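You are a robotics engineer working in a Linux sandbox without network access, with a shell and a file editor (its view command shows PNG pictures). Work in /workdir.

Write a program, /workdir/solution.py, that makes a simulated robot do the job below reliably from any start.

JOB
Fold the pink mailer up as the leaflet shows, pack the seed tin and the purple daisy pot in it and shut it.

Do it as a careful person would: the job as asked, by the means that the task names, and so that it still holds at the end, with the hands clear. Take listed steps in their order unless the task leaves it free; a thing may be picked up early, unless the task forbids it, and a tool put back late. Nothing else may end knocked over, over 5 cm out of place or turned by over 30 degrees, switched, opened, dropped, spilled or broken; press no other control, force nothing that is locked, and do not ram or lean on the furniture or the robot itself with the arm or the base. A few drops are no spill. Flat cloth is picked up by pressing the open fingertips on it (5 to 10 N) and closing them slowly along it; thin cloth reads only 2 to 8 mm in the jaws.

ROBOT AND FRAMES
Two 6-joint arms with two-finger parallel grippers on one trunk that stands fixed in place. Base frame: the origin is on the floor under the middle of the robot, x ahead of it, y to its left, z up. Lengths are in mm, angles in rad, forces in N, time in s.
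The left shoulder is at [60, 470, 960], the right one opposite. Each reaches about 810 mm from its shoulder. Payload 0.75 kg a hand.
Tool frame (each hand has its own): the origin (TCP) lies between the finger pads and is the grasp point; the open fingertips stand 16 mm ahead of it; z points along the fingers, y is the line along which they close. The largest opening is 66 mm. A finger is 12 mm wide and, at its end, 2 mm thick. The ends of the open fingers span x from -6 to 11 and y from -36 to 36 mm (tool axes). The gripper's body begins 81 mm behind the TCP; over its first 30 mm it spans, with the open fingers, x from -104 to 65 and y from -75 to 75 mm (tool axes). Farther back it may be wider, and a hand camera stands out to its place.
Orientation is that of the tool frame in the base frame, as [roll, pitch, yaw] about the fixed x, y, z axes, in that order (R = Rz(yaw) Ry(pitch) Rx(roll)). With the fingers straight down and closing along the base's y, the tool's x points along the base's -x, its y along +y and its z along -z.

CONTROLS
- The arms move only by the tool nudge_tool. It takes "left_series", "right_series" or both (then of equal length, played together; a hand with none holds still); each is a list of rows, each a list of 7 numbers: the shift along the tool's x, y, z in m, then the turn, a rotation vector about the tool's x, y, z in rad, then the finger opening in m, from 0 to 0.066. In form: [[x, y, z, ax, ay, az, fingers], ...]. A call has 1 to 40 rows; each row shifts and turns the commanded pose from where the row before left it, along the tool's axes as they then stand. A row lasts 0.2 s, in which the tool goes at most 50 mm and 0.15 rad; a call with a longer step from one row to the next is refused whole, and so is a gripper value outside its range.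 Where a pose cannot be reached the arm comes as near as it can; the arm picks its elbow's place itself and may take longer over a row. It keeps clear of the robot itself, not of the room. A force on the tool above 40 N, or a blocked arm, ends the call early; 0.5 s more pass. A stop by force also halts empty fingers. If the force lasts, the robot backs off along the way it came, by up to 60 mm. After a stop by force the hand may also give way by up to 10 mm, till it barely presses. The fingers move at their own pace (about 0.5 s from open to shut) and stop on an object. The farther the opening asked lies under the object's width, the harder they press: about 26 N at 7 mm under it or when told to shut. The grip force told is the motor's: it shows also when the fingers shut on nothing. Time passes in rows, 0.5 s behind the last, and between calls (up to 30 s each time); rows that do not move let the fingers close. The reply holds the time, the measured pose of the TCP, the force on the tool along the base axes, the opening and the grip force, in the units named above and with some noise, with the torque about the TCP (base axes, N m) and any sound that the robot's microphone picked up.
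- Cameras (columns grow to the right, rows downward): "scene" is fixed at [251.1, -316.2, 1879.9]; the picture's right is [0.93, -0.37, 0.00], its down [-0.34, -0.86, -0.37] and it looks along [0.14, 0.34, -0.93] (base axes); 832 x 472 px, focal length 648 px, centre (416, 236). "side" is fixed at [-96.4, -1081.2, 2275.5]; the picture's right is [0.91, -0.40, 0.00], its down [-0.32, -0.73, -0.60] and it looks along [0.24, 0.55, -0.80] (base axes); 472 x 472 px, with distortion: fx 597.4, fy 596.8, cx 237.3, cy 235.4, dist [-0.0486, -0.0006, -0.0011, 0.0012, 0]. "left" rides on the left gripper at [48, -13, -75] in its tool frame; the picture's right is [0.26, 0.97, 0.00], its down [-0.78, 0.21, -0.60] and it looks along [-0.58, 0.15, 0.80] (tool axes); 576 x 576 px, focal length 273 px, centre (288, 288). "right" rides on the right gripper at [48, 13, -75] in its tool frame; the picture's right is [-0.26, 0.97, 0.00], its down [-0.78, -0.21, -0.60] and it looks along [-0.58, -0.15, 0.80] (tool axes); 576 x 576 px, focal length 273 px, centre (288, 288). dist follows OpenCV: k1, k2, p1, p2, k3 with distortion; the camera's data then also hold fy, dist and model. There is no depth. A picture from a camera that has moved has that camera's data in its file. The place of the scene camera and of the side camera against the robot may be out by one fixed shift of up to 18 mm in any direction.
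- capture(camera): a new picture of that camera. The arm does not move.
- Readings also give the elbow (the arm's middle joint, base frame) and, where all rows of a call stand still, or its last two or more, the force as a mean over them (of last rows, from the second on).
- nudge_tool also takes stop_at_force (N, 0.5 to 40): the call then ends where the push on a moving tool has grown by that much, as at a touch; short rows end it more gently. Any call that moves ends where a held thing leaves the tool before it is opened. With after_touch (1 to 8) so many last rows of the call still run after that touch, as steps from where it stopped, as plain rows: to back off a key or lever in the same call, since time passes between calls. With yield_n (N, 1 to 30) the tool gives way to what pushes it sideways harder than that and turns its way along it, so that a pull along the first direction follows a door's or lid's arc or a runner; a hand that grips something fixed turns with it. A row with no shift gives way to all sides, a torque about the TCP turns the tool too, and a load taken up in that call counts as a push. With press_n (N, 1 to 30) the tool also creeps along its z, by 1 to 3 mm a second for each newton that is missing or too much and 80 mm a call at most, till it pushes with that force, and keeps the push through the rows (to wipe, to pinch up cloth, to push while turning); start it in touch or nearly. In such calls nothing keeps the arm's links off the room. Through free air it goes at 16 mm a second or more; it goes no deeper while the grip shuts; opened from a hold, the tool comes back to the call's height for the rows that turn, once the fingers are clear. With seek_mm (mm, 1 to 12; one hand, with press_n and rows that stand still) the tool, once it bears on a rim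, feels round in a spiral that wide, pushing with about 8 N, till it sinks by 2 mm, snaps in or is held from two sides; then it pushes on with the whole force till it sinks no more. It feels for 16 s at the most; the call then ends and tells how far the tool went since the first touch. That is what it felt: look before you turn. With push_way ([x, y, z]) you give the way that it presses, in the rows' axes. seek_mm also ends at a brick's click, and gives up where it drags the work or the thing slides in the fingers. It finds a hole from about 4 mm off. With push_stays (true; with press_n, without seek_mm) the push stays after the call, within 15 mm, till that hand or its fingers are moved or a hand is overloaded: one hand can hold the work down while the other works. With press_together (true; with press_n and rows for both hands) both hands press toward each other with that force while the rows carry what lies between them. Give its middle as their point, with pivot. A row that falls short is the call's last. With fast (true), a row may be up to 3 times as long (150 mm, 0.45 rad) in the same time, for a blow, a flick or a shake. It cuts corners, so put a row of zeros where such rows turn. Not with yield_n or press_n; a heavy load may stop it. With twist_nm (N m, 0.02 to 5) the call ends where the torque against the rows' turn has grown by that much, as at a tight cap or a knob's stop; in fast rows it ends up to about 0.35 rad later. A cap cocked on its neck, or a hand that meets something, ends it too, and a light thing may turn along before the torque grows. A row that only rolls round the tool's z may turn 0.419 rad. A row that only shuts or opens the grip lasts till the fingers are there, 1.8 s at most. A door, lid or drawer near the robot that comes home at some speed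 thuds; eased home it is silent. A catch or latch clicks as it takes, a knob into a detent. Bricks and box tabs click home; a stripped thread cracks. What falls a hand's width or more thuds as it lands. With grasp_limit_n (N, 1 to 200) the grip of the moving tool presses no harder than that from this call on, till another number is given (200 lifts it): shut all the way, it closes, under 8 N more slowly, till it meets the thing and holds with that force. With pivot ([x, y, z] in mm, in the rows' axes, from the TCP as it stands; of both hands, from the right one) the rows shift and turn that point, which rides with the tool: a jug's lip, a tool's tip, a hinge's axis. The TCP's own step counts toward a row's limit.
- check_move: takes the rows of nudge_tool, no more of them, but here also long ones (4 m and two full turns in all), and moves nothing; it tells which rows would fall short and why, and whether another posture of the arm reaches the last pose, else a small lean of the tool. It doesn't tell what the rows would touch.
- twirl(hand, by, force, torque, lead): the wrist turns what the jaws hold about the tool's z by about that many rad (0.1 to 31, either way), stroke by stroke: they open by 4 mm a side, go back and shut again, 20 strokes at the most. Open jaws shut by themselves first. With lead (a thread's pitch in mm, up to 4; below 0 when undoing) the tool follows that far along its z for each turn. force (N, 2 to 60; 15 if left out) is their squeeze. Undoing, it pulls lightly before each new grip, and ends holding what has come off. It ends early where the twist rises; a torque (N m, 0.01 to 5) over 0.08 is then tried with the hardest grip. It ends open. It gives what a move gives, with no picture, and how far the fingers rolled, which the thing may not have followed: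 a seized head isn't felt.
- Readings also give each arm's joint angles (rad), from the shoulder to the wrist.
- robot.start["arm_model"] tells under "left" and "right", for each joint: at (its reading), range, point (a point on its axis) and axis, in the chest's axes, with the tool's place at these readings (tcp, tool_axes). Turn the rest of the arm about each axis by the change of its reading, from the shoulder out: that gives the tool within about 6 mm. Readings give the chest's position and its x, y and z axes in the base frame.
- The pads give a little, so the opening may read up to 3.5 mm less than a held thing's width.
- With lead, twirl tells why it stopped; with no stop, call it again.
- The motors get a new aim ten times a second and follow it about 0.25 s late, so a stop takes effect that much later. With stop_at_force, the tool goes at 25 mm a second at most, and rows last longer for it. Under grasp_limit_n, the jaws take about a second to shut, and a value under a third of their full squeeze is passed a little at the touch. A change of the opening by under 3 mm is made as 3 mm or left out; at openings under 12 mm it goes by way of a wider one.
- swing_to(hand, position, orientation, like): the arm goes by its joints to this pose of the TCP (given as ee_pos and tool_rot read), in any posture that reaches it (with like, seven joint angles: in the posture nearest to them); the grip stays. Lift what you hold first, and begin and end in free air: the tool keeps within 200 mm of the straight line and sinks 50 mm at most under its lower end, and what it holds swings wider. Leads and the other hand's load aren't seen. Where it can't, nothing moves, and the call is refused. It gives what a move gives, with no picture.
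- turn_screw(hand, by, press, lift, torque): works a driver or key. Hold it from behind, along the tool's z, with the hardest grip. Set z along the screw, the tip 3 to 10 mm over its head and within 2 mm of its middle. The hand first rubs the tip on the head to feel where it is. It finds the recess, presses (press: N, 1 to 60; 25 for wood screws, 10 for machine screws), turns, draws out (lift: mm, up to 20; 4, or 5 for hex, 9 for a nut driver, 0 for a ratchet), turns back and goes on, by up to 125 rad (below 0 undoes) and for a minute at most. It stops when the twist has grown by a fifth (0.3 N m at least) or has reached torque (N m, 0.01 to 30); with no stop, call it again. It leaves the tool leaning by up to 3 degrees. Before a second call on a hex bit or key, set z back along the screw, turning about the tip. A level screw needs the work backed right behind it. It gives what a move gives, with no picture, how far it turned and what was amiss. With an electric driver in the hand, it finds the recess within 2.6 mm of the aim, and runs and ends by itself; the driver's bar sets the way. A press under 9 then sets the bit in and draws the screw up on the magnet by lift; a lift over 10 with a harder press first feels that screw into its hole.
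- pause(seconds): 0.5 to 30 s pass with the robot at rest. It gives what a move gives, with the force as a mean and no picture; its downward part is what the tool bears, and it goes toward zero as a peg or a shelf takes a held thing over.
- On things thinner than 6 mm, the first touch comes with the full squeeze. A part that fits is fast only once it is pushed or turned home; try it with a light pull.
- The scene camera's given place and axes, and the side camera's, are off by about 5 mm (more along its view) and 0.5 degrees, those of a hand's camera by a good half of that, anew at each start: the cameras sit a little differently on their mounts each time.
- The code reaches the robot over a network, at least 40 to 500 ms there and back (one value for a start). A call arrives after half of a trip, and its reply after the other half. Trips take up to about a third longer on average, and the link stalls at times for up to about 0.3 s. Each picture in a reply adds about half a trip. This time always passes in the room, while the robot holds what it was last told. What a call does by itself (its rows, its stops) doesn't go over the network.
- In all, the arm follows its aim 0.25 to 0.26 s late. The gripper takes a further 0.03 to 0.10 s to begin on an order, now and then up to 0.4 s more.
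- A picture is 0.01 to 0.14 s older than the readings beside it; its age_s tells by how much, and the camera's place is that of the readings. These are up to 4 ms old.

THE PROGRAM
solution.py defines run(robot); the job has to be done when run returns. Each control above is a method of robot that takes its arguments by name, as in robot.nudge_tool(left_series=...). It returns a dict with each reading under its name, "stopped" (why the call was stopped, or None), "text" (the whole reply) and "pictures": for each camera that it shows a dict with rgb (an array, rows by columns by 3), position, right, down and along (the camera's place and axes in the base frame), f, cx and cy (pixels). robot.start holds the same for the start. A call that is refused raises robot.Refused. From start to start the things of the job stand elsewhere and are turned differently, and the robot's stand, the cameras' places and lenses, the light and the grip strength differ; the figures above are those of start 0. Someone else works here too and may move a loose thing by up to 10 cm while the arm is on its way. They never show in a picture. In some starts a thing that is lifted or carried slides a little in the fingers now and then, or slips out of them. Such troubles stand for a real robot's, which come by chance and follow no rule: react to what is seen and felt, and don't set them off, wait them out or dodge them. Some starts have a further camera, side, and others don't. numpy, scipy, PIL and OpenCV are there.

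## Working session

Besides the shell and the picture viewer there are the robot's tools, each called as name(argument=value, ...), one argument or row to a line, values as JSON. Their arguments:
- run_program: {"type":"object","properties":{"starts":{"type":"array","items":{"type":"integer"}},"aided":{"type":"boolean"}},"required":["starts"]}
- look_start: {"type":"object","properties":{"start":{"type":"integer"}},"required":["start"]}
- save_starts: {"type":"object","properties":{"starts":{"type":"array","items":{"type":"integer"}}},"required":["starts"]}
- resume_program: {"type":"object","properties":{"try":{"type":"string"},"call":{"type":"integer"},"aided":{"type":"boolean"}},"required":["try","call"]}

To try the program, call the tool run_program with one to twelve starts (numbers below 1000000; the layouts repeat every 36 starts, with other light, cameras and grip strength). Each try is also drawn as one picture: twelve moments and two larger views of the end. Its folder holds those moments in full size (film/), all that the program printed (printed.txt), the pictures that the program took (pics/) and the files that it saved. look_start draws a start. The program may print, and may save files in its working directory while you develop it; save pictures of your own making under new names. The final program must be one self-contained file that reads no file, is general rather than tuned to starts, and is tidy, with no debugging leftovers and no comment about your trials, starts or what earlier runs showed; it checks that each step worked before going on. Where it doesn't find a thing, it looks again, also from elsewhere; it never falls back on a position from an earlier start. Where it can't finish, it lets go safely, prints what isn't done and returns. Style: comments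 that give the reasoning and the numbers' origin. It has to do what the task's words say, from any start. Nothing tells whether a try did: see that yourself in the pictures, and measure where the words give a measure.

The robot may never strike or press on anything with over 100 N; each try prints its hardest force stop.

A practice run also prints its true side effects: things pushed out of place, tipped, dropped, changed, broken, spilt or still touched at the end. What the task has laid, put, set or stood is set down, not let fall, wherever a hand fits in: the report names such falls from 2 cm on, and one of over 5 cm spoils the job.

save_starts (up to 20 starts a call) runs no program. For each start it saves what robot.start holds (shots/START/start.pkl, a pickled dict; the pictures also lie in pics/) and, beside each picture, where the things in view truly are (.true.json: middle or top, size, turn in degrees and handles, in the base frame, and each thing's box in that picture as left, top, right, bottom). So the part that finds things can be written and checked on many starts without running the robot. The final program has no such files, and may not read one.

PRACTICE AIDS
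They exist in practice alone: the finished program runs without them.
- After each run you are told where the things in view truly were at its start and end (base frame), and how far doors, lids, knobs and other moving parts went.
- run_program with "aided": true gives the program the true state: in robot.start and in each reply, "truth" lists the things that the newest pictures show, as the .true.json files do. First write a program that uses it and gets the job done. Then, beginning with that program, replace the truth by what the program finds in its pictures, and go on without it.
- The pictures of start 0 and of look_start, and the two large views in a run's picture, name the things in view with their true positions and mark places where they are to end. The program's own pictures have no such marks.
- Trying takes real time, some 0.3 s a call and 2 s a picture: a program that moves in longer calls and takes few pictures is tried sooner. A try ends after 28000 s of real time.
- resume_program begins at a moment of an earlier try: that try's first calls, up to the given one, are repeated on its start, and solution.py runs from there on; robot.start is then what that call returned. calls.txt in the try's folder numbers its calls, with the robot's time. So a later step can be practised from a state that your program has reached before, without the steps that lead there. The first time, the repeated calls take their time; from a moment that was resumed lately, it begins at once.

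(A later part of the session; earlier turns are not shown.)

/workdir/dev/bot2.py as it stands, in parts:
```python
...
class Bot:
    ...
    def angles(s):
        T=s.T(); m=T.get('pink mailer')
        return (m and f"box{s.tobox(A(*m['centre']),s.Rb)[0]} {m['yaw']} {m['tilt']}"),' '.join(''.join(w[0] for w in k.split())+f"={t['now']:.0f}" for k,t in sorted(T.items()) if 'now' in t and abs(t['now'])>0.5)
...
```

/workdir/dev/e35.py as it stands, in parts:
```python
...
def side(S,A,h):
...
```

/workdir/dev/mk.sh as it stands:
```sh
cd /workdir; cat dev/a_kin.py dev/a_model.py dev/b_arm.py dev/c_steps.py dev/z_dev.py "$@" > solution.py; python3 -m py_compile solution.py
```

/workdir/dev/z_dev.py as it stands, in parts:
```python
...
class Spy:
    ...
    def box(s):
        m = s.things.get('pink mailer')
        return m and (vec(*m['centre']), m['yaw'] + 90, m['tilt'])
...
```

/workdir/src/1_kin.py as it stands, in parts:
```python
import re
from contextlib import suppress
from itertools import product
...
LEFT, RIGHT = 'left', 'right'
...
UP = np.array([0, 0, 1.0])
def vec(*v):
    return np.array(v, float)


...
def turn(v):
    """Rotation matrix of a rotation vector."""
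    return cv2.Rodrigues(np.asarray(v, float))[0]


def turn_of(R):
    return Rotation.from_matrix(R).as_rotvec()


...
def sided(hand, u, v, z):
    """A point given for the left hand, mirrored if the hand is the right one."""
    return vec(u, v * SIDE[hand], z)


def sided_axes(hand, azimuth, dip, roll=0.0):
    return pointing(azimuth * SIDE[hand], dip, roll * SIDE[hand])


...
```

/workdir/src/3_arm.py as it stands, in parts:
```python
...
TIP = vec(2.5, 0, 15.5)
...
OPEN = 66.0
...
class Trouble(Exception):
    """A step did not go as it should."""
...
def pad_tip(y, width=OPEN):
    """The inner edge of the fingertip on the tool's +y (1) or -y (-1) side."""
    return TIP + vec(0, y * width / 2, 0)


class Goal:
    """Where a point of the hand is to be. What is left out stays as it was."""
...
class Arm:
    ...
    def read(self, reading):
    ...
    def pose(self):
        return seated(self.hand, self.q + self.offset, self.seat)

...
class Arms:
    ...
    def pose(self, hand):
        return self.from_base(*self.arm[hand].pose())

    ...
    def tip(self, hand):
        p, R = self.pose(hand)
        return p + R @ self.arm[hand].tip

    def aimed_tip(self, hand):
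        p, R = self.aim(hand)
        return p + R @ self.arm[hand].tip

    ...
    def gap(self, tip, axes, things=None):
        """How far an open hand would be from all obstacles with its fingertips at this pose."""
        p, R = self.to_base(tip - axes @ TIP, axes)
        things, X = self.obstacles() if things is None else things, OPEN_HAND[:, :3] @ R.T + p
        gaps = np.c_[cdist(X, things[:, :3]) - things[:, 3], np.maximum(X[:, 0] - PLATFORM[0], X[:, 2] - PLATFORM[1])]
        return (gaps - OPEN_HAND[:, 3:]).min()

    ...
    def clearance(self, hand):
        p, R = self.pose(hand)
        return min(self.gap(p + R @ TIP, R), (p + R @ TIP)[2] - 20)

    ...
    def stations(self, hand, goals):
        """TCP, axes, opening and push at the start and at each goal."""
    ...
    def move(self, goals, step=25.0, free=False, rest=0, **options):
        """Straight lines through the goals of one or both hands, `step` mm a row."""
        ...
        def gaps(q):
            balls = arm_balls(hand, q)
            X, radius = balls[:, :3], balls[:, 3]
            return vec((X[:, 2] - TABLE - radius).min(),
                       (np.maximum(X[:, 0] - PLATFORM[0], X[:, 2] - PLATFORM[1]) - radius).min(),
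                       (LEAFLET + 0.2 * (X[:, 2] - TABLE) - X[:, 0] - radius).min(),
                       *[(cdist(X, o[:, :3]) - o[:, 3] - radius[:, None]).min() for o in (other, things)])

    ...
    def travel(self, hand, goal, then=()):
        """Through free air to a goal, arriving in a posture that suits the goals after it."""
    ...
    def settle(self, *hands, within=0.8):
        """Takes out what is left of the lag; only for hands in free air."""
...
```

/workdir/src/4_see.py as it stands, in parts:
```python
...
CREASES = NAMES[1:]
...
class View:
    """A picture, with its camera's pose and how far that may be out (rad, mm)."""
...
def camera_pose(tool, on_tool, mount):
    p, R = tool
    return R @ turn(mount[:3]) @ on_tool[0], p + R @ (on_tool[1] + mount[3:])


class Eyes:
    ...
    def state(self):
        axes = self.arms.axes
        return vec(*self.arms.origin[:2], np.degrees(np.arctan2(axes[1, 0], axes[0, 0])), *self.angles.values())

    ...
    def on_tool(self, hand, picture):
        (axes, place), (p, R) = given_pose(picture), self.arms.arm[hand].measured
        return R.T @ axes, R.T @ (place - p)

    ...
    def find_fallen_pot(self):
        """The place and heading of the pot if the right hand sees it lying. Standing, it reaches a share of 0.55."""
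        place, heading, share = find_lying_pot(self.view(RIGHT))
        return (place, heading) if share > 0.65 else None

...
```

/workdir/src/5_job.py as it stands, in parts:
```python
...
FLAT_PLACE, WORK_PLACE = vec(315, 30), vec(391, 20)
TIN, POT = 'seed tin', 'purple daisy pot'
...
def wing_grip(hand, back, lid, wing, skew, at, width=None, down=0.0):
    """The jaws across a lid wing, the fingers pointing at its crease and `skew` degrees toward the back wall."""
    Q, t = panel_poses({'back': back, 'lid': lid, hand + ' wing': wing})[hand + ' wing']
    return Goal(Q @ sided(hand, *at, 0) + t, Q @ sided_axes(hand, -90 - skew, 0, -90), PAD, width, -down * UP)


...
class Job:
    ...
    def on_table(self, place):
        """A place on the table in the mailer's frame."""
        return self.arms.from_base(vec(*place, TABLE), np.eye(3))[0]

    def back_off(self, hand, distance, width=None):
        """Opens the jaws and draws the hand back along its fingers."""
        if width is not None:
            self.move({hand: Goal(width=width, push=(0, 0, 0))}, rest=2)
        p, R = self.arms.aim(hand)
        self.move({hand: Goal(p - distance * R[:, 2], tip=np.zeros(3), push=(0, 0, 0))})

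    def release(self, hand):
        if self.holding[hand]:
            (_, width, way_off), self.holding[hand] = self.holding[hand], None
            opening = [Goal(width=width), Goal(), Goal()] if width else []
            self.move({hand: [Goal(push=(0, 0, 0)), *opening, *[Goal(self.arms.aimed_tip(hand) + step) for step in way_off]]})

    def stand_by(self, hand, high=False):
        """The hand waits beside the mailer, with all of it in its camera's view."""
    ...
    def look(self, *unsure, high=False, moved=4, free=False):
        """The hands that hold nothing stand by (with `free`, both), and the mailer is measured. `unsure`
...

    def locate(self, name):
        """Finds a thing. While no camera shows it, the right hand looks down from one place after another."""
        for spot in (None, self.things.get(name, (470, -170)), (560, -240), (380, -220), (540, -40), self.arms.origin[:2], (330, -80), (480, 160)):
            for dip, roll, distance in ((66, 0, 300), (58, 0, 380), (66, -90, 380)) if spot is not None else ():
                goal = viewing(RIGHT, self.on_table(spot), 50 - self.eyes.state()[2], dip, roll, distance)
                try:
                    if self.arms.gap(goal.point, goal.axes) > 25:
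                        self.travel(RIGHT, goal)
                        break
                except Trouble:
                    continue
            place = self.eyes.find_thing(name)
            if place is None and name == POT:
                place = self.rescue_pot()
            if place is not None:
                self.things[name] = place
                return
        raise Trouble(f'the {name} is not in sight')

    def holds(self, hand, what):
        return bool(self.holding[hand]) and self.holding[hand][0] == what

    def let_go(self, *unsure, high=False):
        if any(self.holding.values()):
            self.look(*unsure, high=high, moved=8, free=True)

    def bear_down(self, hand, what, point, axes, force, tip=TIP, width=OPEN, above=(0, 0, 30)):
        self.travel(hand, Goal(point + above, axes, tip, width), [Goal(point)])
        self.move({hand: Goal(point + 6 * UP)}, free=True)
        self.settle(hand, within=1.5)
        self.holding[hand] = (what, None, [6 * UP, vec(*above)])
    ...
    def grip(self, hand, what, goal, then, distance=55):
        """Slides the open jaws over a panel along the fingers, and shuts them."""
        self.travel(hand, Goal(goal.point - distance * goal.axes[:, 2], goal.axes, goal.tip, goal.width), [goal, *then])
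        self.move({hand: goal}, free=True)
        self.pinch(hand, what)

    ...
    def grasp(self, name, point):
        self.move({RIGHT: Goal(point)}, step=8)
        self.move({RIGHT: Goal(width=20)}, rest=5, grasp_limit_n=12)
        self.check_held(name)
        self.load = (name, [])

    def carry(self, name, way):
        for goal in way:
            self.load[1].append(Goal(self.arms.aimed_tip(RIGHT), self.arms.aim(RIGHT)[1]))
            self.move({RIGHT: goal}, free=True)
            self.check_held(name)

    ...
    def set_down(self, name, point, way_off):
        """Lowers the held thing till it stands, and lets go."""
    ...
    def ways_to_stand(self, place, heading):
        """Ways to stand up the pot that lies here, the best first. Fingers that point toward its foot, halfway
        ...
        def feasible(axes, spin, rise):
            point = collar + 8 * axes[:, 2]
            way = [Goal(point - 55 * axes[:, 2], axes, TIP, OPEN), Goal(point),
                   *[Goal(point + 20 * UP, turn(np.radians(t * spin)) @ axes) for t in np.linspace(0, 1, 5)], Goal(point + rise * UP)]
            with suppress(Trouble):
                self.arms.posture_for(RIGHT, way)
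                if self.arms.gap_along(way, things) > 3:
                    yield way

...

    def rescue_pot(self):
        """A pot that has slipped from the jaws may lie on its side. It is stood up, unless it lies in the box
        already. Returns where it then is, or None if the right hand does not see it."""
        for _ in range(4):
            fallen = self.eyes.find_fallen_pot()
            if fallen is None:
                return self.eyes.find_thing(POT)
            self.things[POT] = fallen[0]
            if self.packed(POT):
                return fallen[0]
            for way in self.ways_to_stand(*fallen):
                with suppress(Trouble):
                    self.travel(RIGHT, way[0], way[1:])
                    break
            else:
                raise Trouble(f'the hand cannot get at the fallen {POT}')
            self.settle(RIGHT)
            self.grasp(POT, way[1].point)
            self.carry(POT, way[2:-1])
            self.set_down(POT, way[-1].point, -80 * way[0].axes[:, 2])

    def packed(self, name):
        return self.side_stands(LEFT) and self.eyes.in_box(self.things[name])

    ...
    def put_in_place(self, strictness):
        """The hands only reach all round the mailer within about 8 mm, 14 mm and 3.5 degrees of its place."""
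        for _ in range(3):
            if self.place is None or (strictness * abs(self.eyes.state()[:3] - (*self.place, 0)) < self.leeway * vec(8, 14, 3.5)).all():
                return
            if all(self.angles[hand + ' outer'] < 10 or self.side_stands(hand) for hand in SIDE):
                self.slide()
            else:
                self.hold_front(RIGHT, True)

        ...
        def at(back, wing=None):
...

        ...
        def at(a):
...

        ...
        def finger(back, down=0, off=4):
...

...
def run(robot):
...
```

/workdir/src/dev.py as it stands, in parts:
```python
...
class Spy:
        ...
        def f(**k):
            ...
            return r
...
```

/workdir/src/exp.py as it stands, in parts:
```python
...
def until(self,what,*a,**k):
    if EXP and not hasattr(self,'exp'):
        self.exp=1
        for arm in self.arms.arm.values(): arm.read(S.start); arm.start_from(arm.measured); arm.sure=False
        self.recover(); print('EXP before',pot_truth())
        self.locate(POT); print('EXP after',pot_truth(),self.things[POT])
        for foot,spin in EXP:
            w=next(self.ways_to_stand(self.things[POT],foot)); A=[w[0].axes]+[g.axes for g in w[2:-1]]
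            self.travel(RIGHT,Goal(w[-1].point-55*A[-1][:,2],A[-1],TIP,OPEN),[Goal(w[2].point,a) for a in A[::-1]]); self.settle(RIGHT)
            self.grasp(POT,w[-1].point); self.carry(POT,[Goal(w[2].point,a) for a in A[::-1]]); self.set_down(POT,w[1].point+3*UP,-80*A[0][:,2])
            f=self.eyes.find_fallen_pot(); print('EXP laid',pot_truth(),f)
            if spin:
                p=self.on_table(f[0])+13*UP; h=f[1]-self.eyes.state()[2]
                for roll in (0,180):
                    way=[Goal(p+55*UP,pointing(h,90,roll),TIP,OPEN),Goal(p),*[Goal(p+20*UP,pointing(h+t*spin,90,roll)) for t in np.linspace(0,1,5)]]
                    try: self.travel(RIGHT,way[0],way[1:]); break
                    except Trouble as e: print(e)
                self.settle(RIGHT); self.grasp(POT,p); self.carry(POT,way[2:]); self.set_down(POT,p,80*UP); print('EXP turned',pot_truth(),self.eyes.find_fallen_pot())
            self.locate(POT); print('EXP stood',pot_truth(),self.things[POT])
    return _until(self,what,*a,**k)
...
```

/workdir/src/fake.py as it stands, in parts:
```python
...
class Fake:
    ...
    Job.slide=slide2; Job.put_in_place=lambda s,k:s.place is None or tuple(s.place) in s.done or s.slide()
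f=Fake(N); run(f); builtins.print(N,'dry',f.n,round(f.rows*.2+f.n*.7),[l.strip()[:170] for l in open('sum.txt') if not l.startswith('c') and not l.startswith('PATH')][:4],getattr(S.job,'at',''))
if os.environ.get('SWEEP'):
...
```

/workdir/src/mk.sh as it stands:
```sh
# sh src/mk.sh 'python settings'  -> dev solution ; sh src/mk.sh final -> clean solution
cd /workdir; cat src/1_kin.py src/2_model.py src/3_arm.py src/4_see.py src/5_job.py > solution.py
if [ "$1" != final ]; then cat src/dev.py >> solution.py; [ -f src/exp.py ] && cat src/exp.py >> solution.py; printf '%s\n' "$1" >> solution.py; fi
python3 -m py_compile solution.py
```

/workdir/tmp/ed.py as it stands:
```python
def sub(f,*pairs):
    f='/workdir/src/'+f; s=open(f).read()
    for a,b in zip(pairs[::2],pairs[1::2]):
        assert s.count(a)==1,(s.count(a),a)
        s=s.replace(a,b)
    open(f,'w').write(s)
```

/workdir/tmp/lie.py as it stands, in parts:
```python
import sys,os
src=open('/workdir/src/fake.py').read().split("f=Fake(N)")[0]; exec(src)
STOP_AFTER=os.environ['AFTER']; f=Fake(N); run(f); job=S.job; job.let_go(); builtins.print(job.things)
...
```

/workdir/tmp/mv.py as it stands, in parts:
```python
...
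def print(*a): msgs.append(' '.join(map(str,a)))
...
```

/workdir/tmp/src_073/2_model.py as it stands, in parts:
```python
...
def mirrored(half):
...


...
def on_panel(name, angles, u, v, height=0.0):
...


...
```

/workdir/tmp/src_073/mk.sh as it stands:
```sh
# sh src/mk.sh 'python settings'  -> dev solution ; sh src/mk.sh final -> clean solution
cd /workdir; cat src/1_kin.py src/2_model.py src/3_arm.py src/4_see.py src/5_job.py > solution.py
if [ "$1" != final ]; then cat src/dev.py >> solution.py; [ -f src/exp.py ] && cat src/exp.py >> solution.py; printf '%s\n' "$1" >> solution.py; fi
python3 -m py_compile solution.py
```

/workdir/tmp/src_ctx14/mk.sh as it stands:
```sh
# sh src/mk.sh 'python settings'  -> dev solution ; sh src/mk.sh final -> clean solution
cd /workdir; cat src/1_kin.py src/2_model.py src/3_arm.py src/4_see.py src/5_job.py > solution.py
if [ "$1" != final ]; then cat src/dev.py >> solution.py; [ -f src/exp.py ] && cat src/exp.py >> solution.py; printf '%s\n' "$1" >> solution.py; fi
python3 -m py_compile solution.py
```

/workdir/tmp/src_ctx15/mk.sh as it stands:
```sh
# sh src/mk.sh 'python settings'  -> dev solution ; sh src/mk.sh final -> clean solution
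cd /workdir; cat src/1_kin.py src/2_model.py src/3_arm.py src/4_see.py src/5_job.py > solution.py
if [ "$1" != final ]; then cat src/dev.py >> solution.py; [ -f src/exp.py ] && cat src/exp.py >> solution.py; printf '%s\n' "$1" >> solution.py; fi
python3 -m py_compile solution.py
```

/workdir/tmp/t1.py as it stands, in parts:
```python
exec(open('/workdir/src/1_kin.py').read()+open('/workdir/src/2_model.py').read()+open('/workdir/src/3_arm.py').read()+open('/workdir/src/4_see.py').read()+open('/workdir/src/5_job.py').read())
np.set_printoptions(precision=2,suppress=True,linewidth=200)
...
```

```bash
cd /workdir; cat runs/075_start109/sum.txt | cut -c1-220; cut -c1-150 runs/075_start109/out.txt | head -50
```

```text
EXP before (array([ 502., -136.,  759.]), 77, -91.0)
EXP after (array([ 499., -147.,  758.]), 0, 81.0) [ 503.8 -150.8]
EXP laid (array([ 505., -140.,  758.]), 78, -73.0) None
EXP stood (array([ 506., -140.,  758.]), 0, 65.0) [ 510.6 -143.8]
EXP laid (array([ 505., -129.,  759.]), 77, -155.0) None
CRASH Traceback (most recent call last):
  File "solution.py", line 2192, in run
    S.what = part[0]; log('--', part[0]); t0 = time.process_time(); job.until(*part)
                                                                    ~~~~~~~~~^^^^^^^
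  File "solution.py", line 2223, in until
    p=self.on_table(f[0])+13*UP; h=f[1]-self.eyes.state()[2]
                    ~^^^
TypeError: 'NoneType' object is not subscriptable

-- move the purple daisy pot aside
   TEXT 65 time: 157.8
   TEXT 65 left_ee_pos: [355.7, 365.4, 940.2]
   TEXT 65 left_tool_rot: [-3.082, 0.553, 1.599]
   TEXT 65 left_contact_force: [1.5, -0.1, 2.2]
   TEXT 65 left_torque: [-0.09, 0.04, -0.02]
   TEXT 65 left_width: 66.0
   TEXT 65 left_gripper_force: 0.0
   TEXT 65 left_joint angles: [-0.002, -0.044, 0.0, 2.149, 0.609, 1.168, -1.845]
   TEXT 65 left_elbow: [105.9, 470.0, 1262.1]
   TEXT 65 right_ee_pos: [653.5, -212.5, 817.1]
   TEXT 65 right_tool_rot: [3.124, -0.395, 0.237]
   TEXT 65 right_contact_force: [-11.7, -5.1, 1.6]
   TEXT 65 right_torque: [0.07, -0.12, -0.01]
   TEXT 65 right_width: 19.4
   TEXT 65 right_gripper_force: 0.1
   TEXT 65 right_joint angles: [0.438, 0.977, 0.0, 0.852, -0.119, 0.93, -2.885]
   TEXT 65 right_elbow: [315.1, -350.0, 1077.9]
   TEXT 65 chest position: [0.1, -0.1, 959.9]
   TEXT 65 chest axes: [[1.0, 0.0, 0.0], [0.0, 1.0, 0.0], [0.0, 0.0, 1.0]]
   TEXT 66 right joints allow a turn about the tool's z of: [4.189, -1.745]
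   TEXT 68 taken
70 LOOK [353.2 150.4 -11.1] front=1 back=-0 lid=1 tuck=-0 LO=-0 LT=0 LI=0 LFE=-1 LBE=-0 LW=0 RO=0 RT=-0 RI=-0 RFE=-1 RBE=0 RW=0 | err [-0.  0.  0.]  2
# EXP before (array([ 502., -136.,  759.]), 77, -91.0)
72 THING purple daisy pot None
75 THING purple daisy pot None
76 locate.travel |r [114 -290 187] e[0 4 0] F[-5 -6 -2]
78 THING purple daisy pot None
80 rescue_pot.travel |r [178 -259 59] e[2 -1 1] F[1 1 2]
84 rescue_pot.grasp |r [210 -258 13] e[-1 -3 -1] F[-3 -4 4]
   TEXT 85 left_mean force: [-0.58, 0.07, 0.61]
   TEXT 85 right_mean force: [-2.9, -3.34, 2.57]
85 rescue_pot.grasp |r [211 -256 14] e[1 -1 -1] F[-2 -5 3] w38.0
86 rescue_pot.carry |r [211 -254 34] e[1 1 -1] F[4 5 -5] w38.0
87 rescue_pot.carry |r [211 -255 35] e[0 0 0] F[2 4 -4] w37.3
88 rescue_pot.carry |r [211 -256 35] e[0 -1 0] F[5 6 -4] w37.3
89 rescue_pot.carry |r [210 -257 32] e[-1 -1 -2] F[0 -1 1] w37.3
90 rescue_pot.carry |r [210 -256 33] e[-1 -1 -2] F[-1 -2 1] w37.3
94 rescue_pot.set_down |r [212 -256 31] e[1 -1 1] F[-3 -5 1] w37.3
95 rescue_pot.set_down |r [211 -257 18] e[0 -2 -1] F[-3 -4 3] w37.3
96 rescue_pot.set_down |r [210 -256 17] e[0 -1 -1] F[-2 -4 2] w45.4
97 rescue_pot.set_down |r [162 -258 86] e[1 2 1] F[5 7 -5] w45.4
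99 THING purple daisy pot [ 503.8 -150.8] err [-0.6 -0.9]
# EXP after (array([ 499., -147.,  758.]), 0, 81.0) [ 503.8 -150.8]
100 travel |r [200 -292 70] e[4 2 4] F[1 1 1]
103 grasp |r [205 -263 23] e[-2 -1 0] F[-4 -3 4]
104 grasp |r [207 -261 23] e[0 1 0] F[-1 -1 3] w40.9
105 carry |r [206 -261 36] e[-1 1 1] F[5 4 -5] w40.8
106 carry |r [207 -263 35] e[-1 -1 0] F[-2 -2 2] w40.8
107 carry |r [207 -264 34] e[0 -2 -1] F[-3 -2 1] w40.8
```

```bash
cd /workdir; ls runs/075_start109/pics | grep -v json | tail -12 | tr '\n' ' '; python3 - <<'E'
import cv2,glob,numpy as np
fs=sorted(f for f in glob.glob('/workdir/runs/075_start109/pics/*right*') if not f.endswith('json'))
print(fs[-8:])
cv2.imwrite('/workdir/tmp/a.png',np.hstack([cv2.resize(cv2.imread(f),(360,360)) for f in (fs[-6],fs[-3],fs[-1])]))
E
```

```text
157_right.png 158_right.png 159_scene.png 160_right.png 161_right.png 162_scene.png 164_right.png 165_scene.png 166_right.png 187_right.png 188_right.png 208_right.png ['/workdir/runs/075_start109/pics/158_right.png', '/workdir/runs/075_start109/pics/160_right.png', '/workdir/runs/075_start109/pics/161_right.png', '/workdir/runs/075_start109/pics/164_right.png', '/workdir/runs/075_start109/pics/166_right.png', '/workdir/runs/075_start109/pics/187_right.png', '/workdir/runs/075_start109/pics/188_right.png', '/workdir/runs/075_start109/pics/208_right.png']
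```

View /workdir/tmp/a.png

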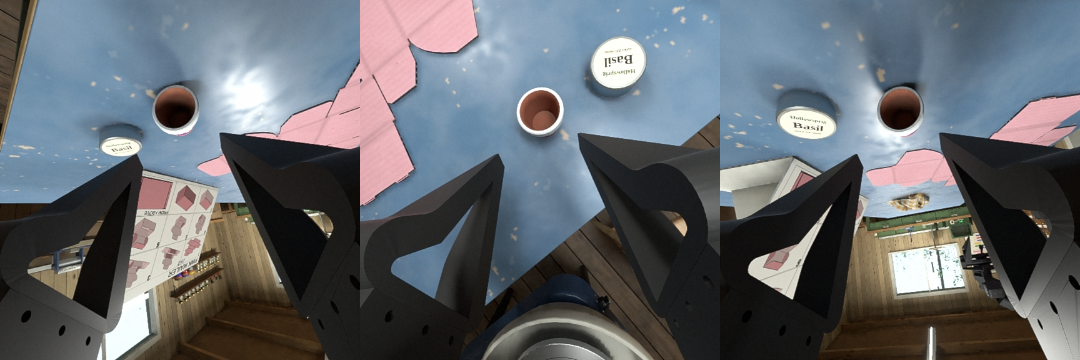

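```bash
cd /workdir; python3 - <<'E'
exec(open('/workdir/tmp/ed.py').read())
s=open('/workdir/src/5_job.py').read()
a=s.index("    def rescue_pot(self):"); b=s.index("    def packed(self, name):")
s=s[:a]+'''    def stand_pot_up(self, place, heading):
        for way in self.ways_to_stand(place, heading):
            with suppress(Trouble):
                self.travel(RIGHT, way[0], way[1:])
                break
        else:
            raise Trouble(f'the hand cannot get at the fallen {POT}')
        self.settle(RIGHT)
        self.grasp(POT, way[1].point)
        self.carry(POT, way[2:-1])
        self.set_down(POT, way[-1].point, -80 * way[0].axes[:, 2])

'''+s[b:]
open('/workdir/src/5_job.py','w').write(s)
sub('5_job.py', '''    def locate(self, name):
        """Finds a thing. While no camera shows it, the right hand looks down from one place after another."""
''', '''    def look_for(self, name):
        """While no camera shows the thing, the right hand looks down from one place after another.
        Returns its place, and its heading if it is the pot and lies on its side."""
''', '''            if place is None and name == POT:
                place = self.rescue_pot()
            if place is not None:
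                self.things[name] = place
                return
        raise Trouble(f'the {name} is not in sight')
''', '''            if place is not None:
                return place, None
            fallen = name == POT and self.eyes.find_fallen_pot()
            if fallen:
                return fallen
        raise Trouble(f'the {name} is not in sight')

    def locate(self, name):
        """Finds a thing. A pot that has slipped and fallen over is stood up, unless it lies in the box."""
        for _ in range(5):
            self.things[name], heading = self.look_for(name)
            if heading is None or self.packed(name):
                return
            self.stand_pot_up(self.things[name], heading)
        raise Trouble(f'the {name} will not stand')
''')
sub('exp.py', "f=self.eyes.find_fallen_pot(); print('EXP laid'", "f=self.look_for(POT); print('EXP laid'")
E
sh src/mk.sh 'AIDED_LOOK=False; AIDED_THINGS=False; RESUME="074_start109/c64"; STOP_AFTER="move the purple daisy pot aside"; EXP=[(90,110),(0,-110),(-20,-70)]'
```

```text
(no output)
```

resume_program(
  try="074_start109",
  call=77,
  aided=true,
)

```text
start 109: the program ran to its end; ended at 639 s after 312 calls; force stops 0; side effects: none; picture: runs/076_start109/film.png
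truly, at the start (base frame, mm): pink mailer middle [346.0, 153.0, 741.0], turned -101.0 degrees; seed tin middle [590.0, -151.0, 749.0], turned 140.0 degrees; pink mailer inside top [350.0, 153.0, 743.0], turned -101.0 degrees; purple daisy pot middle [440.0, -94.0, 758.0], turned -90.0 degrees; pink mailer left outer wall middle [368.0, 267.0, 741.0], turned to -0.0 degrees (shut 90.0, open 0.0); pink mailer left wall top middle [375.0, 302.0, 741.0], turned to 0.0 degrees (shut 90.0, open 0.0); pink mailer left back ear middle [449.0, 239.0, 741.0], turned to 0.0 degrees (shut 90.0, open 0.0); pink mailer left front ear middle [282.0, 271.0, 741.0], turned to -0.0 degrees (shut 90.0, open 0.0); pink mailer left inner wall middle [381.0, 337.0, 741.0], turned to 0.0 degrees (shut 90.0, open 0.0); pink mailer back wall middle [431.0, 137.0, 741.0], turned to -0.0 degrees (shut 90.0, open 0.0); pink mailer front wall middle [261.0, 170.0, 741.0], turned to 0.0 degrees (shut 90.0, open 0.0); pink mailer left lid wing middle [533.0, 215.0, 741.0], turned to 0.0 degrees (shut 90.0, open 0.0); pink mailer lid middle [514.0, 121.0, 741.0], turned to -0.0 degrees (shut 90.0, open 0.0); pink mailer right inner wall middle [311.0, -30.0, 741.0], turned to 0.0 degrees (shut 90.0, open 0.0); pink mailer right outer wall middle [324.0, 39.0, 741.0], turned to -0.0 degrees (shut 90.0, open 0.0); pink mailer right back ear middle [410.0, 35.0, 741.0], turned to 0.0 degrees (shut 90.0, open 0.0)
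truly, at the end (base frame, mm): pink mailer middle [348.0, 153.0, 742.0], turned -101.0 degrees; seed tin middle [590.0, -151.0, 749.0], turned 140.0 degrees; pink mailer inside top [352.0, 153.0, 743.0], turned -101.0 degrees; purple daisy pot middle [661.0, -206.0, 758.0], turned 15.0 degrees; pink mailer left inner wall middle [383.0, 337.0, 742.0], turned to -0.0 degrees (shut 90.0, open 0.0); pink mailer left wall top middle [377.0, 303.0, 742.0], turned to 0.3 degrees (shut 90.0, open 0.0); pink mailer left outer wall middle [370.0, 267.0, 742.0], turned to 0.0 degrees (shut 90.0, open 0.0); pink mailer left front ear middle [284.0, 271.0, 742.0], turned to 0.0 degrees (shut 90.0, open 0.0); pink mailer left back ear middle [451.0, 239.0, 742.0], turned to 0.0 degrees (shut 90.0, open 0.0); pink mailer right lid wing middle [498.0, 27.0, 742.0], turned to 0.0 degrees (shut 90.0, open 0.0); pink mailer front wall middle [263.0, 170.0, 742.0], turned to 0.0 degrees (shut 90.0, open 0.0); pink mailer left lid wing middle [534.0, 215.0, 742.0], turned to 0.0 degrees (shut 90.0, open 0.0); pink mailer back wall middle [433.0, 137.0, 742.0], turned to 0.0 degrees (shut 90.0, open 0.0); tea towel middle [583.0, 496.0, 758.0], its own corners [[576.0, 509.0, 741.0], [530.0, 404.0, 745.0], [539.0, 411.0, 754.0], [691.0, 572.0, 741.0]], 30% lying open; pink mailer tuck flap middle [596.0, 106.0, 742.0], turned to -0.0 degrees (shut 90.0, open 0.0); leaflet middle [789.0, 115.0, 873.0], turned -97.0 degrees
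truly, parts that move: pink mailer left outer wall turns from 90 (shut) to 0 (open) degrees: -0 at the start, -0 to -0 on the way, 0 at the end; pink mailer left wall top turns from 90 (shut) to 0 (open) degrees: 0 at the start, 0 to 0.3 on the way, 0.3 at the end; pink mailer left back ear turns from 90 (shut) to 0 (open) degrees: 0 at the start, 0 to 0 on the way, 0 at the end; pink mailer left front ear turns from 90 (shut) to 0 (open) degrees: -0 at the start, -0 to -0 on the way, 0 at the end; pink mailer left inner wall turns from 90 (shut) to 0 (open) degrees: 0 at the start, 0 to 0 on the way, -0 at the end; pink mailer back wall turns from 90 (shut) to 0 (open) degrees: -0 at the start, -0 to -0 on the way, 0 at the end; pink mailer front wall turns from 90 (shut) to 0 (open) degrees: 0 at the start, 0 to 0 on the way, 0 at the end; pink mailer left lid wing turns from 90 (shut) to 0 (open) degrees: 0 at the start, 0 to 0 on the way, 0 at the end
```

```bash
cd /workdir; cat runs/076_start109/sum.txt | cut -c1-220
```

```text
EXP before (array([ 502., -136.,  759.]), 77, -91.0)
EXP after (array([ 497., -134.,  758.]), 0, 95.0) [ 502.2 -137.8]
EXP laid (array([ 493., -125.,  759.]), 77, -38.0) (array([ 496., -130.]), 84)
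EXP turned (array([ 487., -124.,  759.]), 77, 61.0) (array([ 492., -128.]), -168)
EXP stood (array([ 483., -126.,  758.]), 0, 150.0) [ 487.  -129.5]
EXP laid (array([ 493., -128.,  758.]), 78, -73.0) (array([ 496., -132.]), 0)
EXP turned (array([ 490., -130.,  759.]), 77, 177.0) (array([ 496., -134.]), -102)
EXP stood (array([ 486., -131.,  758.]), 0, 92.0) [ 491.5 -135.5]
EXP laid (array([ 498., -125.,  759.]), 77, -101.0) (array([ 502., -128.]), -30)
EXP turned (array([ 476., -126.,  759.]), 77, -175.0) (array([ 480., -130.]), -78)
   >> 336 right hand out of reach, approached as far as the arm can: row 16 (row 16: the arm can't take that pose from this posture; short by 7.0 mm a
   BRANCH 336 stand_pot_up.travel [ 1.   0.9  1.1  2.5 -1.3 -1.2] [0.8 0.8 1.2 1.  0.  0.3]
EXP stood (array([ 473., -123.,  758.]), 0, 17.0) [ 477.3 -126.7]
c376 move the purple daisy pot aside [353 150 -11]
```

```bash
cd /workdir; mv src/exp.py tmp/exp_pot.py; cp -r src tmp/src_076; sed -n '/def squeeze/,/def stand_back/p' src/5_job.py; grep -n "raise Trouble\|raise NoGrasp" src/3_arm.py; awk 'length>140' src/[1-5]*.py | wc -l; awk 'length>120' src/[1-5]*.py | wc -l; python3 -m pyflakes --version 2>&1 | head -1
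```

```text
    def squeeze(self, hand, flap, along, reach):
        """Folds a flap that is already well bent flat onto its panel, so that it stays at a right
        angle. One finger swings it round while the other waits behind the panel; then the jaws
        shut on both layers. Returns whether they did: two layers read 4 to 7 mm."""
        Q, t = panel_poses({**self.angles, flap: 0})[flap]
        crease, inside, axis = Q @ vec(along, PANELS[flap][1][1], 0) + t, Q[:, 2], Q @ vec(*PANELS[flap][2], 0)
        out = np.cross(inside, axis)
        fingers = -cos(26) * out - sin(26) * np.sign(axis[2]) * axis
        pad = 1 if axes_of(fingers, inside)[2, 0] < 0 else -1
        axes = axes_of(fingers, pad * inside)

        def at(a, force=0, off=2.4):
            onward = cos(a) * inside - sin(a) * out
            point = crease + reach * (cos(a) * out + sin(a) * inside) - off * onward
            width = (point - crease) @ inside + np.interp(a, [110, 135], [10, 2.5]) if a >= 90 else reach + 11
            return Goal(point, axes, pad_tip(pad, width), width, force * onward)

        now = min(self.angles[flap], 85)
        first = at(now, off=14)
        way = [at(a, force) for a, force in (*zip(np.linspace(now, 90, 4), (0, 1, 1.5, 1.5)), (105, 1.5), (120, 1), (132, 0), (144, 0), (154, 0))]
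        self.travel(hand, Goal(first.point - 35 * fingers, axes, first.tip, first.width), way)
        self.move({hand: first}, free=True)
        self.settle(hand)
        self.move({hand: way})
        self.move({hand: Goal(width=0, tip=TIP)}, rest=3)
        caught = 3.2 < self.arms.arm[hand].opening < 12
        self.move({hand: [at(a) for a in (150, 135, 120, 100, 90)] + [at(90, off=25)]})
        self.back_off(hand, 35)
        self.angles[flap] = 96
        if caught:
            self.done.add(flap)

    def fold_ear(self, hand, wall):
        """The shut fingertips sweep the ear inward, close to the floor where the wall gives least."""
        self.hold_floor(OTHER[hand])
        ear, end = f'{hand} {wall} ear', 1 if wall == 'back' else -1

        def at(a, off=4):
            point = on_panel(ear, {**self.angles, ear: a}, 66 * end, 122 * SIDE[hand], -off)
            return Goal(np.maximum(point, (-np.inf, -np.inf, 12)), sided_axes(hand, -90 - end * np.interp(a, [0, 110], [16, -5]), 40), TIP, 0)

        now = self.angles[ear]
        if now < 45:
            first, way = at(now, 22), [at(a) for a in (10, 25, 45, 70, 95, 120) if a > now]
            self.travel(hand, Goal(first.point + sided(hand, 0, 25, 15), first.axes, TIP, 0), way)
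            self.move({hand: first}, free=True)
            self.settle(hand)
            self.move({hand: way}, step=6)
            self.move({hand: [at(100), at(80), at(60), at(45), at(45, 14)]})
            self.back_off(hand, 40)
            self.angles[ear] = 58
        self.squeeze(hand, ear, 84 * end, 24)
        self.look(ear, wall)

    def swing_lid(self, *stations):
        """Takes the lid by its left wing through these angles of back wall, lid and wing."""
        self.hold_front(RIGHT)
        way = [wing_grip(LEFT, *angles, 20, (165, 100)) for angles in stations]
        self.grip(LEFT, 'lid wing', wing_grip(LEFT, self.angles['back'], self.angles['lid'], self.angles['left wing'], 20, (165, 100), 45), way)
        self.move({LEFT: way})
        self.back_off(LEFT, 55, 45)
        self.angles.update(zip(('back', 'lid', 'left wing'), stations[-1]))
        self.look('back', 'lid', 'left wing', high=True)

    def stand_back(self):
113:            raise Trouble(f'the {self.hand} arm cannot take that pose {q}')
247:                        raise Trouble(f'the {h} arm cannot reach {p1} {q}')
263:                    raise Trouble(f'the {hand} arm cannot reach {pose[0]}')
268:            raise Trouble(f'the {hand} arm cannot reach {poses[0][0]}')
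310:        raise Trouble(f'no clear way for the {hand} arm')
350:                raise Trouble(reply['stopped']) if reply['stopped'] else FellShort('an arm fell short of its pose')
362:                    raise Trouble(f'something holds up the {h} hand')
8
57
python3.13: No module named pyflakes
```

```bash
cd /workdir; python3 - <<'E'
exec(open('/workdir/tmp/ed.py').read())
sub('3_arm.py', "cannot take that pose {q}'", "cannot take that pose'", "cannot reach {p1} {q}'", "cannot reach that pose'",
 "raise Trouble(f'the {hand} arm cannot reach {pose[0]}')", "raise Trouble(f'that is too far for the {hand} arm')",
 "raise Trouble(f'the {hand} arm cannot reach {poses[0][0]}')", "raise Trouble(f'the {hand} arm would run into its end stops')")
sub('5_job.py', "shut on both layers. Returns whether they did: two layers read 4 to 7 mm.", "shut on both layers, which read 4 to 7 mm.")
sub('1_kin.py', "import re\n", '''"""Folds the pink mailer as its leaflet shows, packs the seed tin and the daisy pot in it and shuts it.

The mailer is modelled as its die line: rigid panels joined by creases. Fitting that model to the
pictures first calibrates the arms and the cameras, and after each step tells the mailer's place and
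the angle of every crease. One hand holds the mailer while the other folds, and a step is repeated
till its result is seen or felt. Card springs back, so every crease is bent well past a right angle.

Lengths are in mm, forces in N, the joints' angles in rad and all other angles in degrees.
"""
import re
''')
E
awk 'length>128 {print FILENAME":"FNR": "length}' src/[1-5]*.py | wc -l; awk 'length>128 {print FILENAME":"FNR": "$0}' src/[1-5]*.py | cut -c5-
```

```text
27
2_model.py:21:         'tuck': ('lid', (223.7, 0), (0, -1), mirrored([(223.7, 67.8), (261.4, 67.8), (271.4, 65.1), (279.2, 58.5), (283.1, 48.5)]))}
2_model.py:23:     wing = [(121.5, 72), (123.4, 82.6), (126.8, 91.2), (134.7, 102.7), (146.8, 114.6), (165.9, 128.5), (197.8, 128.4), (217.8, 72)]
3_arm.py:14: OPEN_HAND = np.array([(2, y * s, z, r) for s in (-1, 1) for y, z, r in ((34, 10, 7), (40, -12, 15), (44, -45, 26), (56, -82, 26))]
3_arm.py:195:                 gaps.append(self.gap((1 - t) * vec(*a.point) + t * vec(*b.point), before @ turn(t * turn_of(before.T @ axes)), things))
3_arm.py:306:         for (a, out), (b, back) in sorted(pairs, key=lambda p: len(p[0][1]) + len(p[1][1]) + np.linalg.norm((p[0][0] - p[1][0])[:3]) / 25):
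4_see.py:115:         return ((points - self.place) @ self.axes[:, 2] > 30) & (pixels > 3).all(-1) & (pixels < vec(*self.card.shape[::-1]) - 4).all(-1)
4_see.py:390:         return View(picture, *camera_pose(self.arms.arm[camera].pose(), self.on_tool(camera, picture), self.mount[camera]), (0.004, 1.0))
5_job.py:118:         for spot in (None, self.things.get(name, (470, -170)), (560, -240), (380, -220), (540, -40), self.arms.origin[:2], (330, -80), (480, 160)):
5_job.py:228:                 elif (abs(self.arms.tip(hand)) < (240, 230, 60)).all() or (abs(self.arms.tip(hand)) < (240, 140, 240)).all() or self.arms.clearance(hand) < 15:
5_job.py:229:                     self.move({hand: Goal(width=min(OPEN, self.arms.arm[hand].opening + 14), push=(0, 0, 0))}, rest=2, grasp_limit_n=200)
5_job.py:306:         for state in np.linspace(self.eyes.state(), np.r_[FLAT_PLACE, np.zeros(1 + len(CREASES))], 8 * (self.angles['back'] < 15)):
5_job.py:394:             over = any(np.linalg.norm(point - self.on_table(other)) + np.linalg.norm(spot - other) < np.linalg.norm(end - point) + 110 for other in others)
5_job.py:402:         holds = [(dip, 0 if place[0] < 380 else 180, 10, -50), (56, 0, 70, 60), (46, 0, 70, 50), *[(38, 0, 70, 10)] * (name == POT)]
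5_job.py:418:                    *[Goal(point + 20 * UP, turn(np.radians(t * spin)) @ axes) for t in np.linspace(0, 1, 5)], Goal(point + rise * UP)]
5_job.py:462:             if self.place is None or (strictness * abs(self.eyes.state()[:3] - (*self.place, 0)) < self.leeway * vec(8, 14, 3.5)).all():
5_job.py:472:         spots = [sided(hand, u, v, 5) for u, v in ([(30, 125), (85, 105), (178, 100)] if self.angles['back'] < 15 else [(-10, 138)])]
5_job.py:589:         self.move({LEFT: [at(136, 5), at(143, 3), at(150, 2)], RIGHT: [finger(138, 6), finger(146, 8), finger(154, 10)]}, step=6)
5_job.py:592:         self.move({RIGHT: [finger(a, (a - 100) / 10) for a in range(160, 99, -10)] + [finger(88), Goal(finger(88).point + (22, -25, 15))]})
5_job.py:616:         self.move({LEFT: [at(a, force) for a, force in ((70, 3), (79, 2)) if a > now] + [at(a, (a - 90) / 9) for a in range(90, 141, 10)]})
5_job.py:643:         way = [at(a, force) for a, force in (*zip(np.linspace(now, 90, 4), (0, 1, 1.5, 1.5)), (105, 1.5), (120, 1), (132, 0), (144, 0), (154, 0))]
5_job.py:663:             return Goal(np.maximum(point, (-np.inf, -np.inf, 12)), sided_axes(hand, -90 - end * np.interp(a, [0, 110], [16, -5]), 40), TIP, 0)
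5_job.py:682:         self.grip(LEFT, 'lid wing', wing_grip(LEFT, self.angles['back'], self.angles['lid'], self.angles['left wing'], 20, (165, 100), 45), way)
5_job.py:728:         over = [on_inner(*x) for x in ((91, 15, 8, 13, 44, 4.5, 0, 70), (91, 35, 8, 13, 56, 4.5, 0, 45), (91, 55, 8, 13, 68, 3.5, 0, 20),
5_job.py:729:                                        (91, 70, 8, 14, 74, 3, 10), (91, 82, 10, 16, 76, 2.4, 12), (91, 80, 30, 22, 82, 2.4, 11))]
5_job.py:763:                 self.move({hand: [Goal(push=-2 * grip * UP), Goal(self.arms.aimed_tip(hand) - 6 * UP)]}, step=2, rest=2, grasp_limit_n=grip)
5_job.py:873:         way += [straddle(lid, np.interp(lid, [57, 72], [132, 118]), np.interp(lid, [10, 57, 72], [28, 22, 16]), np.interp(lid, [10, 72], [80, 64]), 0, 1.5)
5_job.py:876:         press = [Goal(on_panel('lid', {'back': 90, 'lid': lid}, 203, 24 * s, -3), last.axes, pad_tip(-np.sign(last.tip[1]), 52), 52, -force * UP)
```

```bash
cd /workdir; head -3 src/1_kin.py | cut -c1-80
cat > tmp/hash.py <<'E'
import sys,os,hashlib
src=open('/workdir/src/fake.py').read().split("f=Fake(N)")[0]; exec(src)
H=hashlib.md5(); _n=Fake.nudge_tool
def nt(s,**k):
    H.update(repr({a:(np.round(b,6)+0).tolist() for a,b in k.items()}).encode()); return _n(s,**k)
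Fake.nudge_tool=nt; f=Fake(N); run(f); builtins.print(N,f.n,H.hexdigest()[:10],open('sum.txt').read().strip().split('\n')[-1][:60])
E
cat > tmp/hash.sh <<'E'
export OMP_NUM_THREADS=1; cd /workdir; sh src/mk.sh ''; (for n in 1 9; do D=a python3 tmp/hash.py $n; done > tmp/h0.txt 2>&1 & for n in 32 20; do D=b python3 tmp/hash.py $n; done > tmp/h1.txt 2>&1; wait); cat tmp/h0.txt tmp/h1.txt
E
sh tmp/hash.sh
python3 - <<'E'
exec(open('/workdir/tmp/ed.py').read())
sub('2_model.py', "        'tuck': ('lid', (223.7, 0), (0, -1), mirrored([", "        'tuck': ('lid', (223.7, 0), (0, -1),\n                 mirrored([",
 "(146.8, 114.6), (165.9, 128.5), (197.8", "(146.8, 114.6), (165.9, 128.5),\n            (197.8")
sub('3_arm.py', "for s in (-1, 1) for y, z, r in ((34, 10, 7),", "for s in (-1, 1)\n                      for y, z, r in ((34, 10, 7),",
 "                gaps.append(self.gap((1 - t) * vec(*a.point) + t * vec(*b.point), before @ turn(t * turn_of(before.T @ axes)), things))",
 "                point = (1 - t) * vec(*a.point) + t * vec(*b.point)\n                gaps.append(self.gap(point, before @ turn(t * turn_of(before.T @ axes)), things))",
 """        for (a, out), (b, back) in sorted(pairs, key=lambda p: len(p[0][1]) + len(p[1][1]) + np.linalg.norm((p[0][0] - p[1][0])[:3]) / 25):
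""", """        pairs.sort(key=lambda p: len(p[0][1]) + len(p[1][1]) + np.linalg.norm((p[0][0] - p[1][0])[:3]) / 25)
        for (a, out), (b, back) in pairs:
""")
sub('4_see.py', "        return ((points - self.place) @ self.axes[:, 2] > 30) & (pixels > 3).all(-1) & (pixels < vec(*self.card.shape[::-1]) - 4).all(-1)",
 "        ahead = (points - self.place) @ self.axes[:, 2] > 30\n        return ahead & (pixels > 3).all(-1) & (pixels < vec(*self.card.shape[::-1]) - 4).all(-1)",
 "        return View(picture, *camera_pose(self.arms.arm[camera].pose(), self.on_tool(camera, picture), self.mount[camera]), (0.004, 1.0))",
 "        pose = camera_pose(self.arms.arm[camera].pose(), self.on_tool(camera, picture), self.mount[camera])\n        return View(picture, *pose, (0.004, 1.0))")
sub('5_job.py', "        for spot in (None, self.things.get(name, (470, -170)), (560, -240), (380, -220), (540, -40), self.arms.origin[:2], (330, -80), (480, 160)):",
 "        last = self.things.get(name, (470, -170))\n        for spot in (None, last, (560, -240), (380, -220), (540, -40), self.arms.origin[:2], (330, -80), (480, 160)):",
 """            try:
                if self.holding[hand]:
                    self.release(hand)
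                elif (abs(self.arms.tip(hand)) < (240, 230, 60)).all() or (abs(self.arms.tip(hand)) < (240, 140, 240)).all() or self.arms.clearance(hand) < 15:
                    self.move({hand: Goal(width=min(OPEN, self.arms.arm[hand].opening + 14), push=(0, 0, 0))}, rest=2, grasp_limit_n=200)
""", """            at_mailer = any((abs(self.arms.tip(hand)) < room).all() for room in ((240, 230, 60), (240, 140, 240)))
            try:
                if self.holding[hand]:
                    self.release(hand)
                elif at_mailer or self.arms.clearance(hand) < 15:
                    width = min(OPEN, self.arms.arm[hand].opening + 14)
                    self.move({hand: Goal(width=width, push=(0, 0, 0))}, rest=2, grasp_limit_n=200)
""", """        for state in np.linspace(self.eyes.state(), np.r_[FLAT_PLACE, np.zeros(1 + len(CREASES))], 8 * (self.angles['back'] < 15)):
""", """        for state in np.linspace(self.eyes.state()[:3], (*FLAT_PLACE, 0), 8) if self.angles['back'] < 15 else ():
""", """            over = any(np.linalg.norm(point - self.on_table(other)) + np.linalg.norm(spot - other) < np.linalg.norm(end - point) + 110 for other in others)
            lift = (48 if over else 18) * UP
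""", """            by_others = [np.linalg.norm(point - self.on_table(other)) + np.linalg.norm(spot - other) for other in others]
            lift = (48 if min(by_others, default=np.inf) < np.linalg.norm(end - point) + 110 else 18) * UP
""", "(56, 0, 70, 60), (46, 0, 70, 50), *[(38, 0, 70, 10)] * (name == POT)]\n", "(56, 0, 70, 60), (46, 0, 70, 50)]\n        if name == POT:\n            holds.append((38, 0, 70, 10))\n",
 """            way = [Goal(point - 55 * axes[:, 2], axes, TIP, OPEN), Goal(point),
                   *[Goal(point + 20 * UP, turn(np.radians(t * spin)) @ axes) for t in np.linspace(0, 1, 5)], Goal(point + rise * UP)]
""", """            turning = [Goal(point + 20 * UP, turn(np.radians(t * spin)) @ axes) for t in np.linspace(0, 1, 5)]
            way = [Goal(point - 55 * axes[:, 2], axes, TIP, OPEN), Goal(point), *turning, Goal(point + rise * UP)]
""", """        for _ in range(3):
            if self.place is None or (strictness * abs(self.eyes.state()[:3] - (*self.place, 0)) < self.leeway * vec(8, 14, 3.5)).all():
""", """        allowed = self.leeway / strictness * vec(8, 14, 3.5)
        for _ in range(3):
            if self.place is None or (abs(self.eyes.state()[:3] - (*self.place, 0)) < allowed).all():
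""", """        spots = [sided(hand, u, v, 5) for u, v in ([(30, 125), (85, 105), (178, 100)] if self.angles['back'] < 15 else [(-10, 138)])]
""", """        choice = [(30, 125), (85, 105), (178, 100)] if self.angles['back'] < 15 else [(-10, 138)]
        spots = [sided(hand, u, v, 5) for u, v in choice]
""", "at(150, 2)], RIGHT: [finger(138, 6)", "at(150, 2)],\n                   RIGHT: [finger(138, 6)",
 "for a in range(160, 99, -10)] + [finger(88),", "for a in range(160, 99, -10)]\n                   + [finger(88),",
 "(79, 2)) if a > now] + [at(a,", "(79, 2)) if a > now]\n                   + [at(a,",
 "(0, 1, 1.5, 1.5)), (105, 1.5),", "(0, 1, 1.5, 1.5)),\n                                             (105, 1.5),",
 """            return Goal(np.maximum(point, (-np.inf, -np.inf, 12)), sided_axes(hand, -90 - end * np.interp(a, [0, 110], [16, -5]), 40), TIP, 0)
""", """            point[2] = max(point[2], 12)
            return Goal(point, sided_axes(hand, -90 - end * np.interp(a, [0, 110], [16, -5]), 40), TIP, 0)
""", """        way = [wing_grip(LEFT, *angles, 20, (165, 100)) for angles in stations]
        self.grip(LEFT, 'lid wing', wing_grip(LEFT, self.angles['back'], self.angles['lid'], self.angles['left wing'], 20, (165, 100), 45), way)
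        self.move({LEFT: way})
        self.back_off(LEFT, 55, 45)
        self.angles.update(zip(('back', 'lid', 'left wing'), stations[-1]))
        self.look('back', 'lid', 'left wing', high=True)
""", """        chain = ('back', 'lid', 'left wing')
        way = [wing_grip(LEFT, *angles, 20, (165, 100)) for angles in stations]
        self.grip(LEFT, 'lid wing', wing_grip(LEFT, *map(self.angles.get, chain), 20, (165, 100), 45), way)
        self.move({LEFT: way})
        self.back_off(LEFT, 55, 45)
        self.angles.update(zip(chain, stations[-1]))
        self.look(*chain, high=True)
""", """(91, 35, 8, 13, 56, 4.5, 0, 45), (91, 55, 8, 13, 68, 3.5, 0, 20),
                                       (91, 70, 8, 14, 74, 3, 10), (91, 82""", """(91, 35, 8, 13, 56, 4.5, 0, 45),
                                       (91, 55, 8, 13, 68, 3.5, 0, 20), (91, 70, 8, 14, 74, 3, 10),
                                       (91, 82""",
 "Goal(self.arms.aimed_tip(hand) - 6 * UP)]}, step=2,", "Goal(self.arms.aimed_tip(hand) - 6 * UP)]},\n                          step=2,",
 "[28, 22, 16]), np.interp(lid, [10, 72]", "[28, 22, 16]),\n                         np.interp(lid, [10, 72]",
 """        press = [Goal(on_panel('lid', {'back': 90, 'lid': lid}, 203, 24 * s, -3), last.axes, pad_tip(-np.sign(last.tip[1]), 52), 52, -force * UP)
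""", """        upper_finger = pad_tip(-np.sign(last.tip[1]), 52)
        press = [Goal(on_panel('lid', {'back': 90, 'lid': lid}, 203, 24 * s, -3), last.axes, upper_finger, 52, -force * UP)
""")
E
awk 'length>128' src/[1-5]*.py | wc -l; sh tmp/hash.sh
```

```text
"""Folds the pink mailer as its leaflet shows, packs the seed tin and the daisy 

The mailer is modelled as its die line: rigid panels joined by creases. Fitting 
1 402 ed6c53943d ALL DONE
9 412 5c3b62d0a6 ALL DONE
32 412 d5d853e7ae ALL DONE
20 409 a9981a99dc ALL DONE
0
1 402 ed6c53943d ALL DONE
9 412 5c3b62d0a6 ALL DONE
32 412 d5d853e7ae ALL DONE
20 409 a9981a99dc ALL DONE
```

```bash
cd /workdir; df -h . | tail -1; du -sh runs | cut -f1; cp -r src tmp/src_077; sh src/mk.sh 'AIDED_LOOK=False; AIDED_THINGS=False'; tail -2 solution.py
```

```text
/dev/vda        252G  7.5G   74G  10% /
5.8G
    pickle.dump(S.trace, open('trace.pkl', 'wb'))
AIDED_LOOK=False; AIDED_THINGS=False
```

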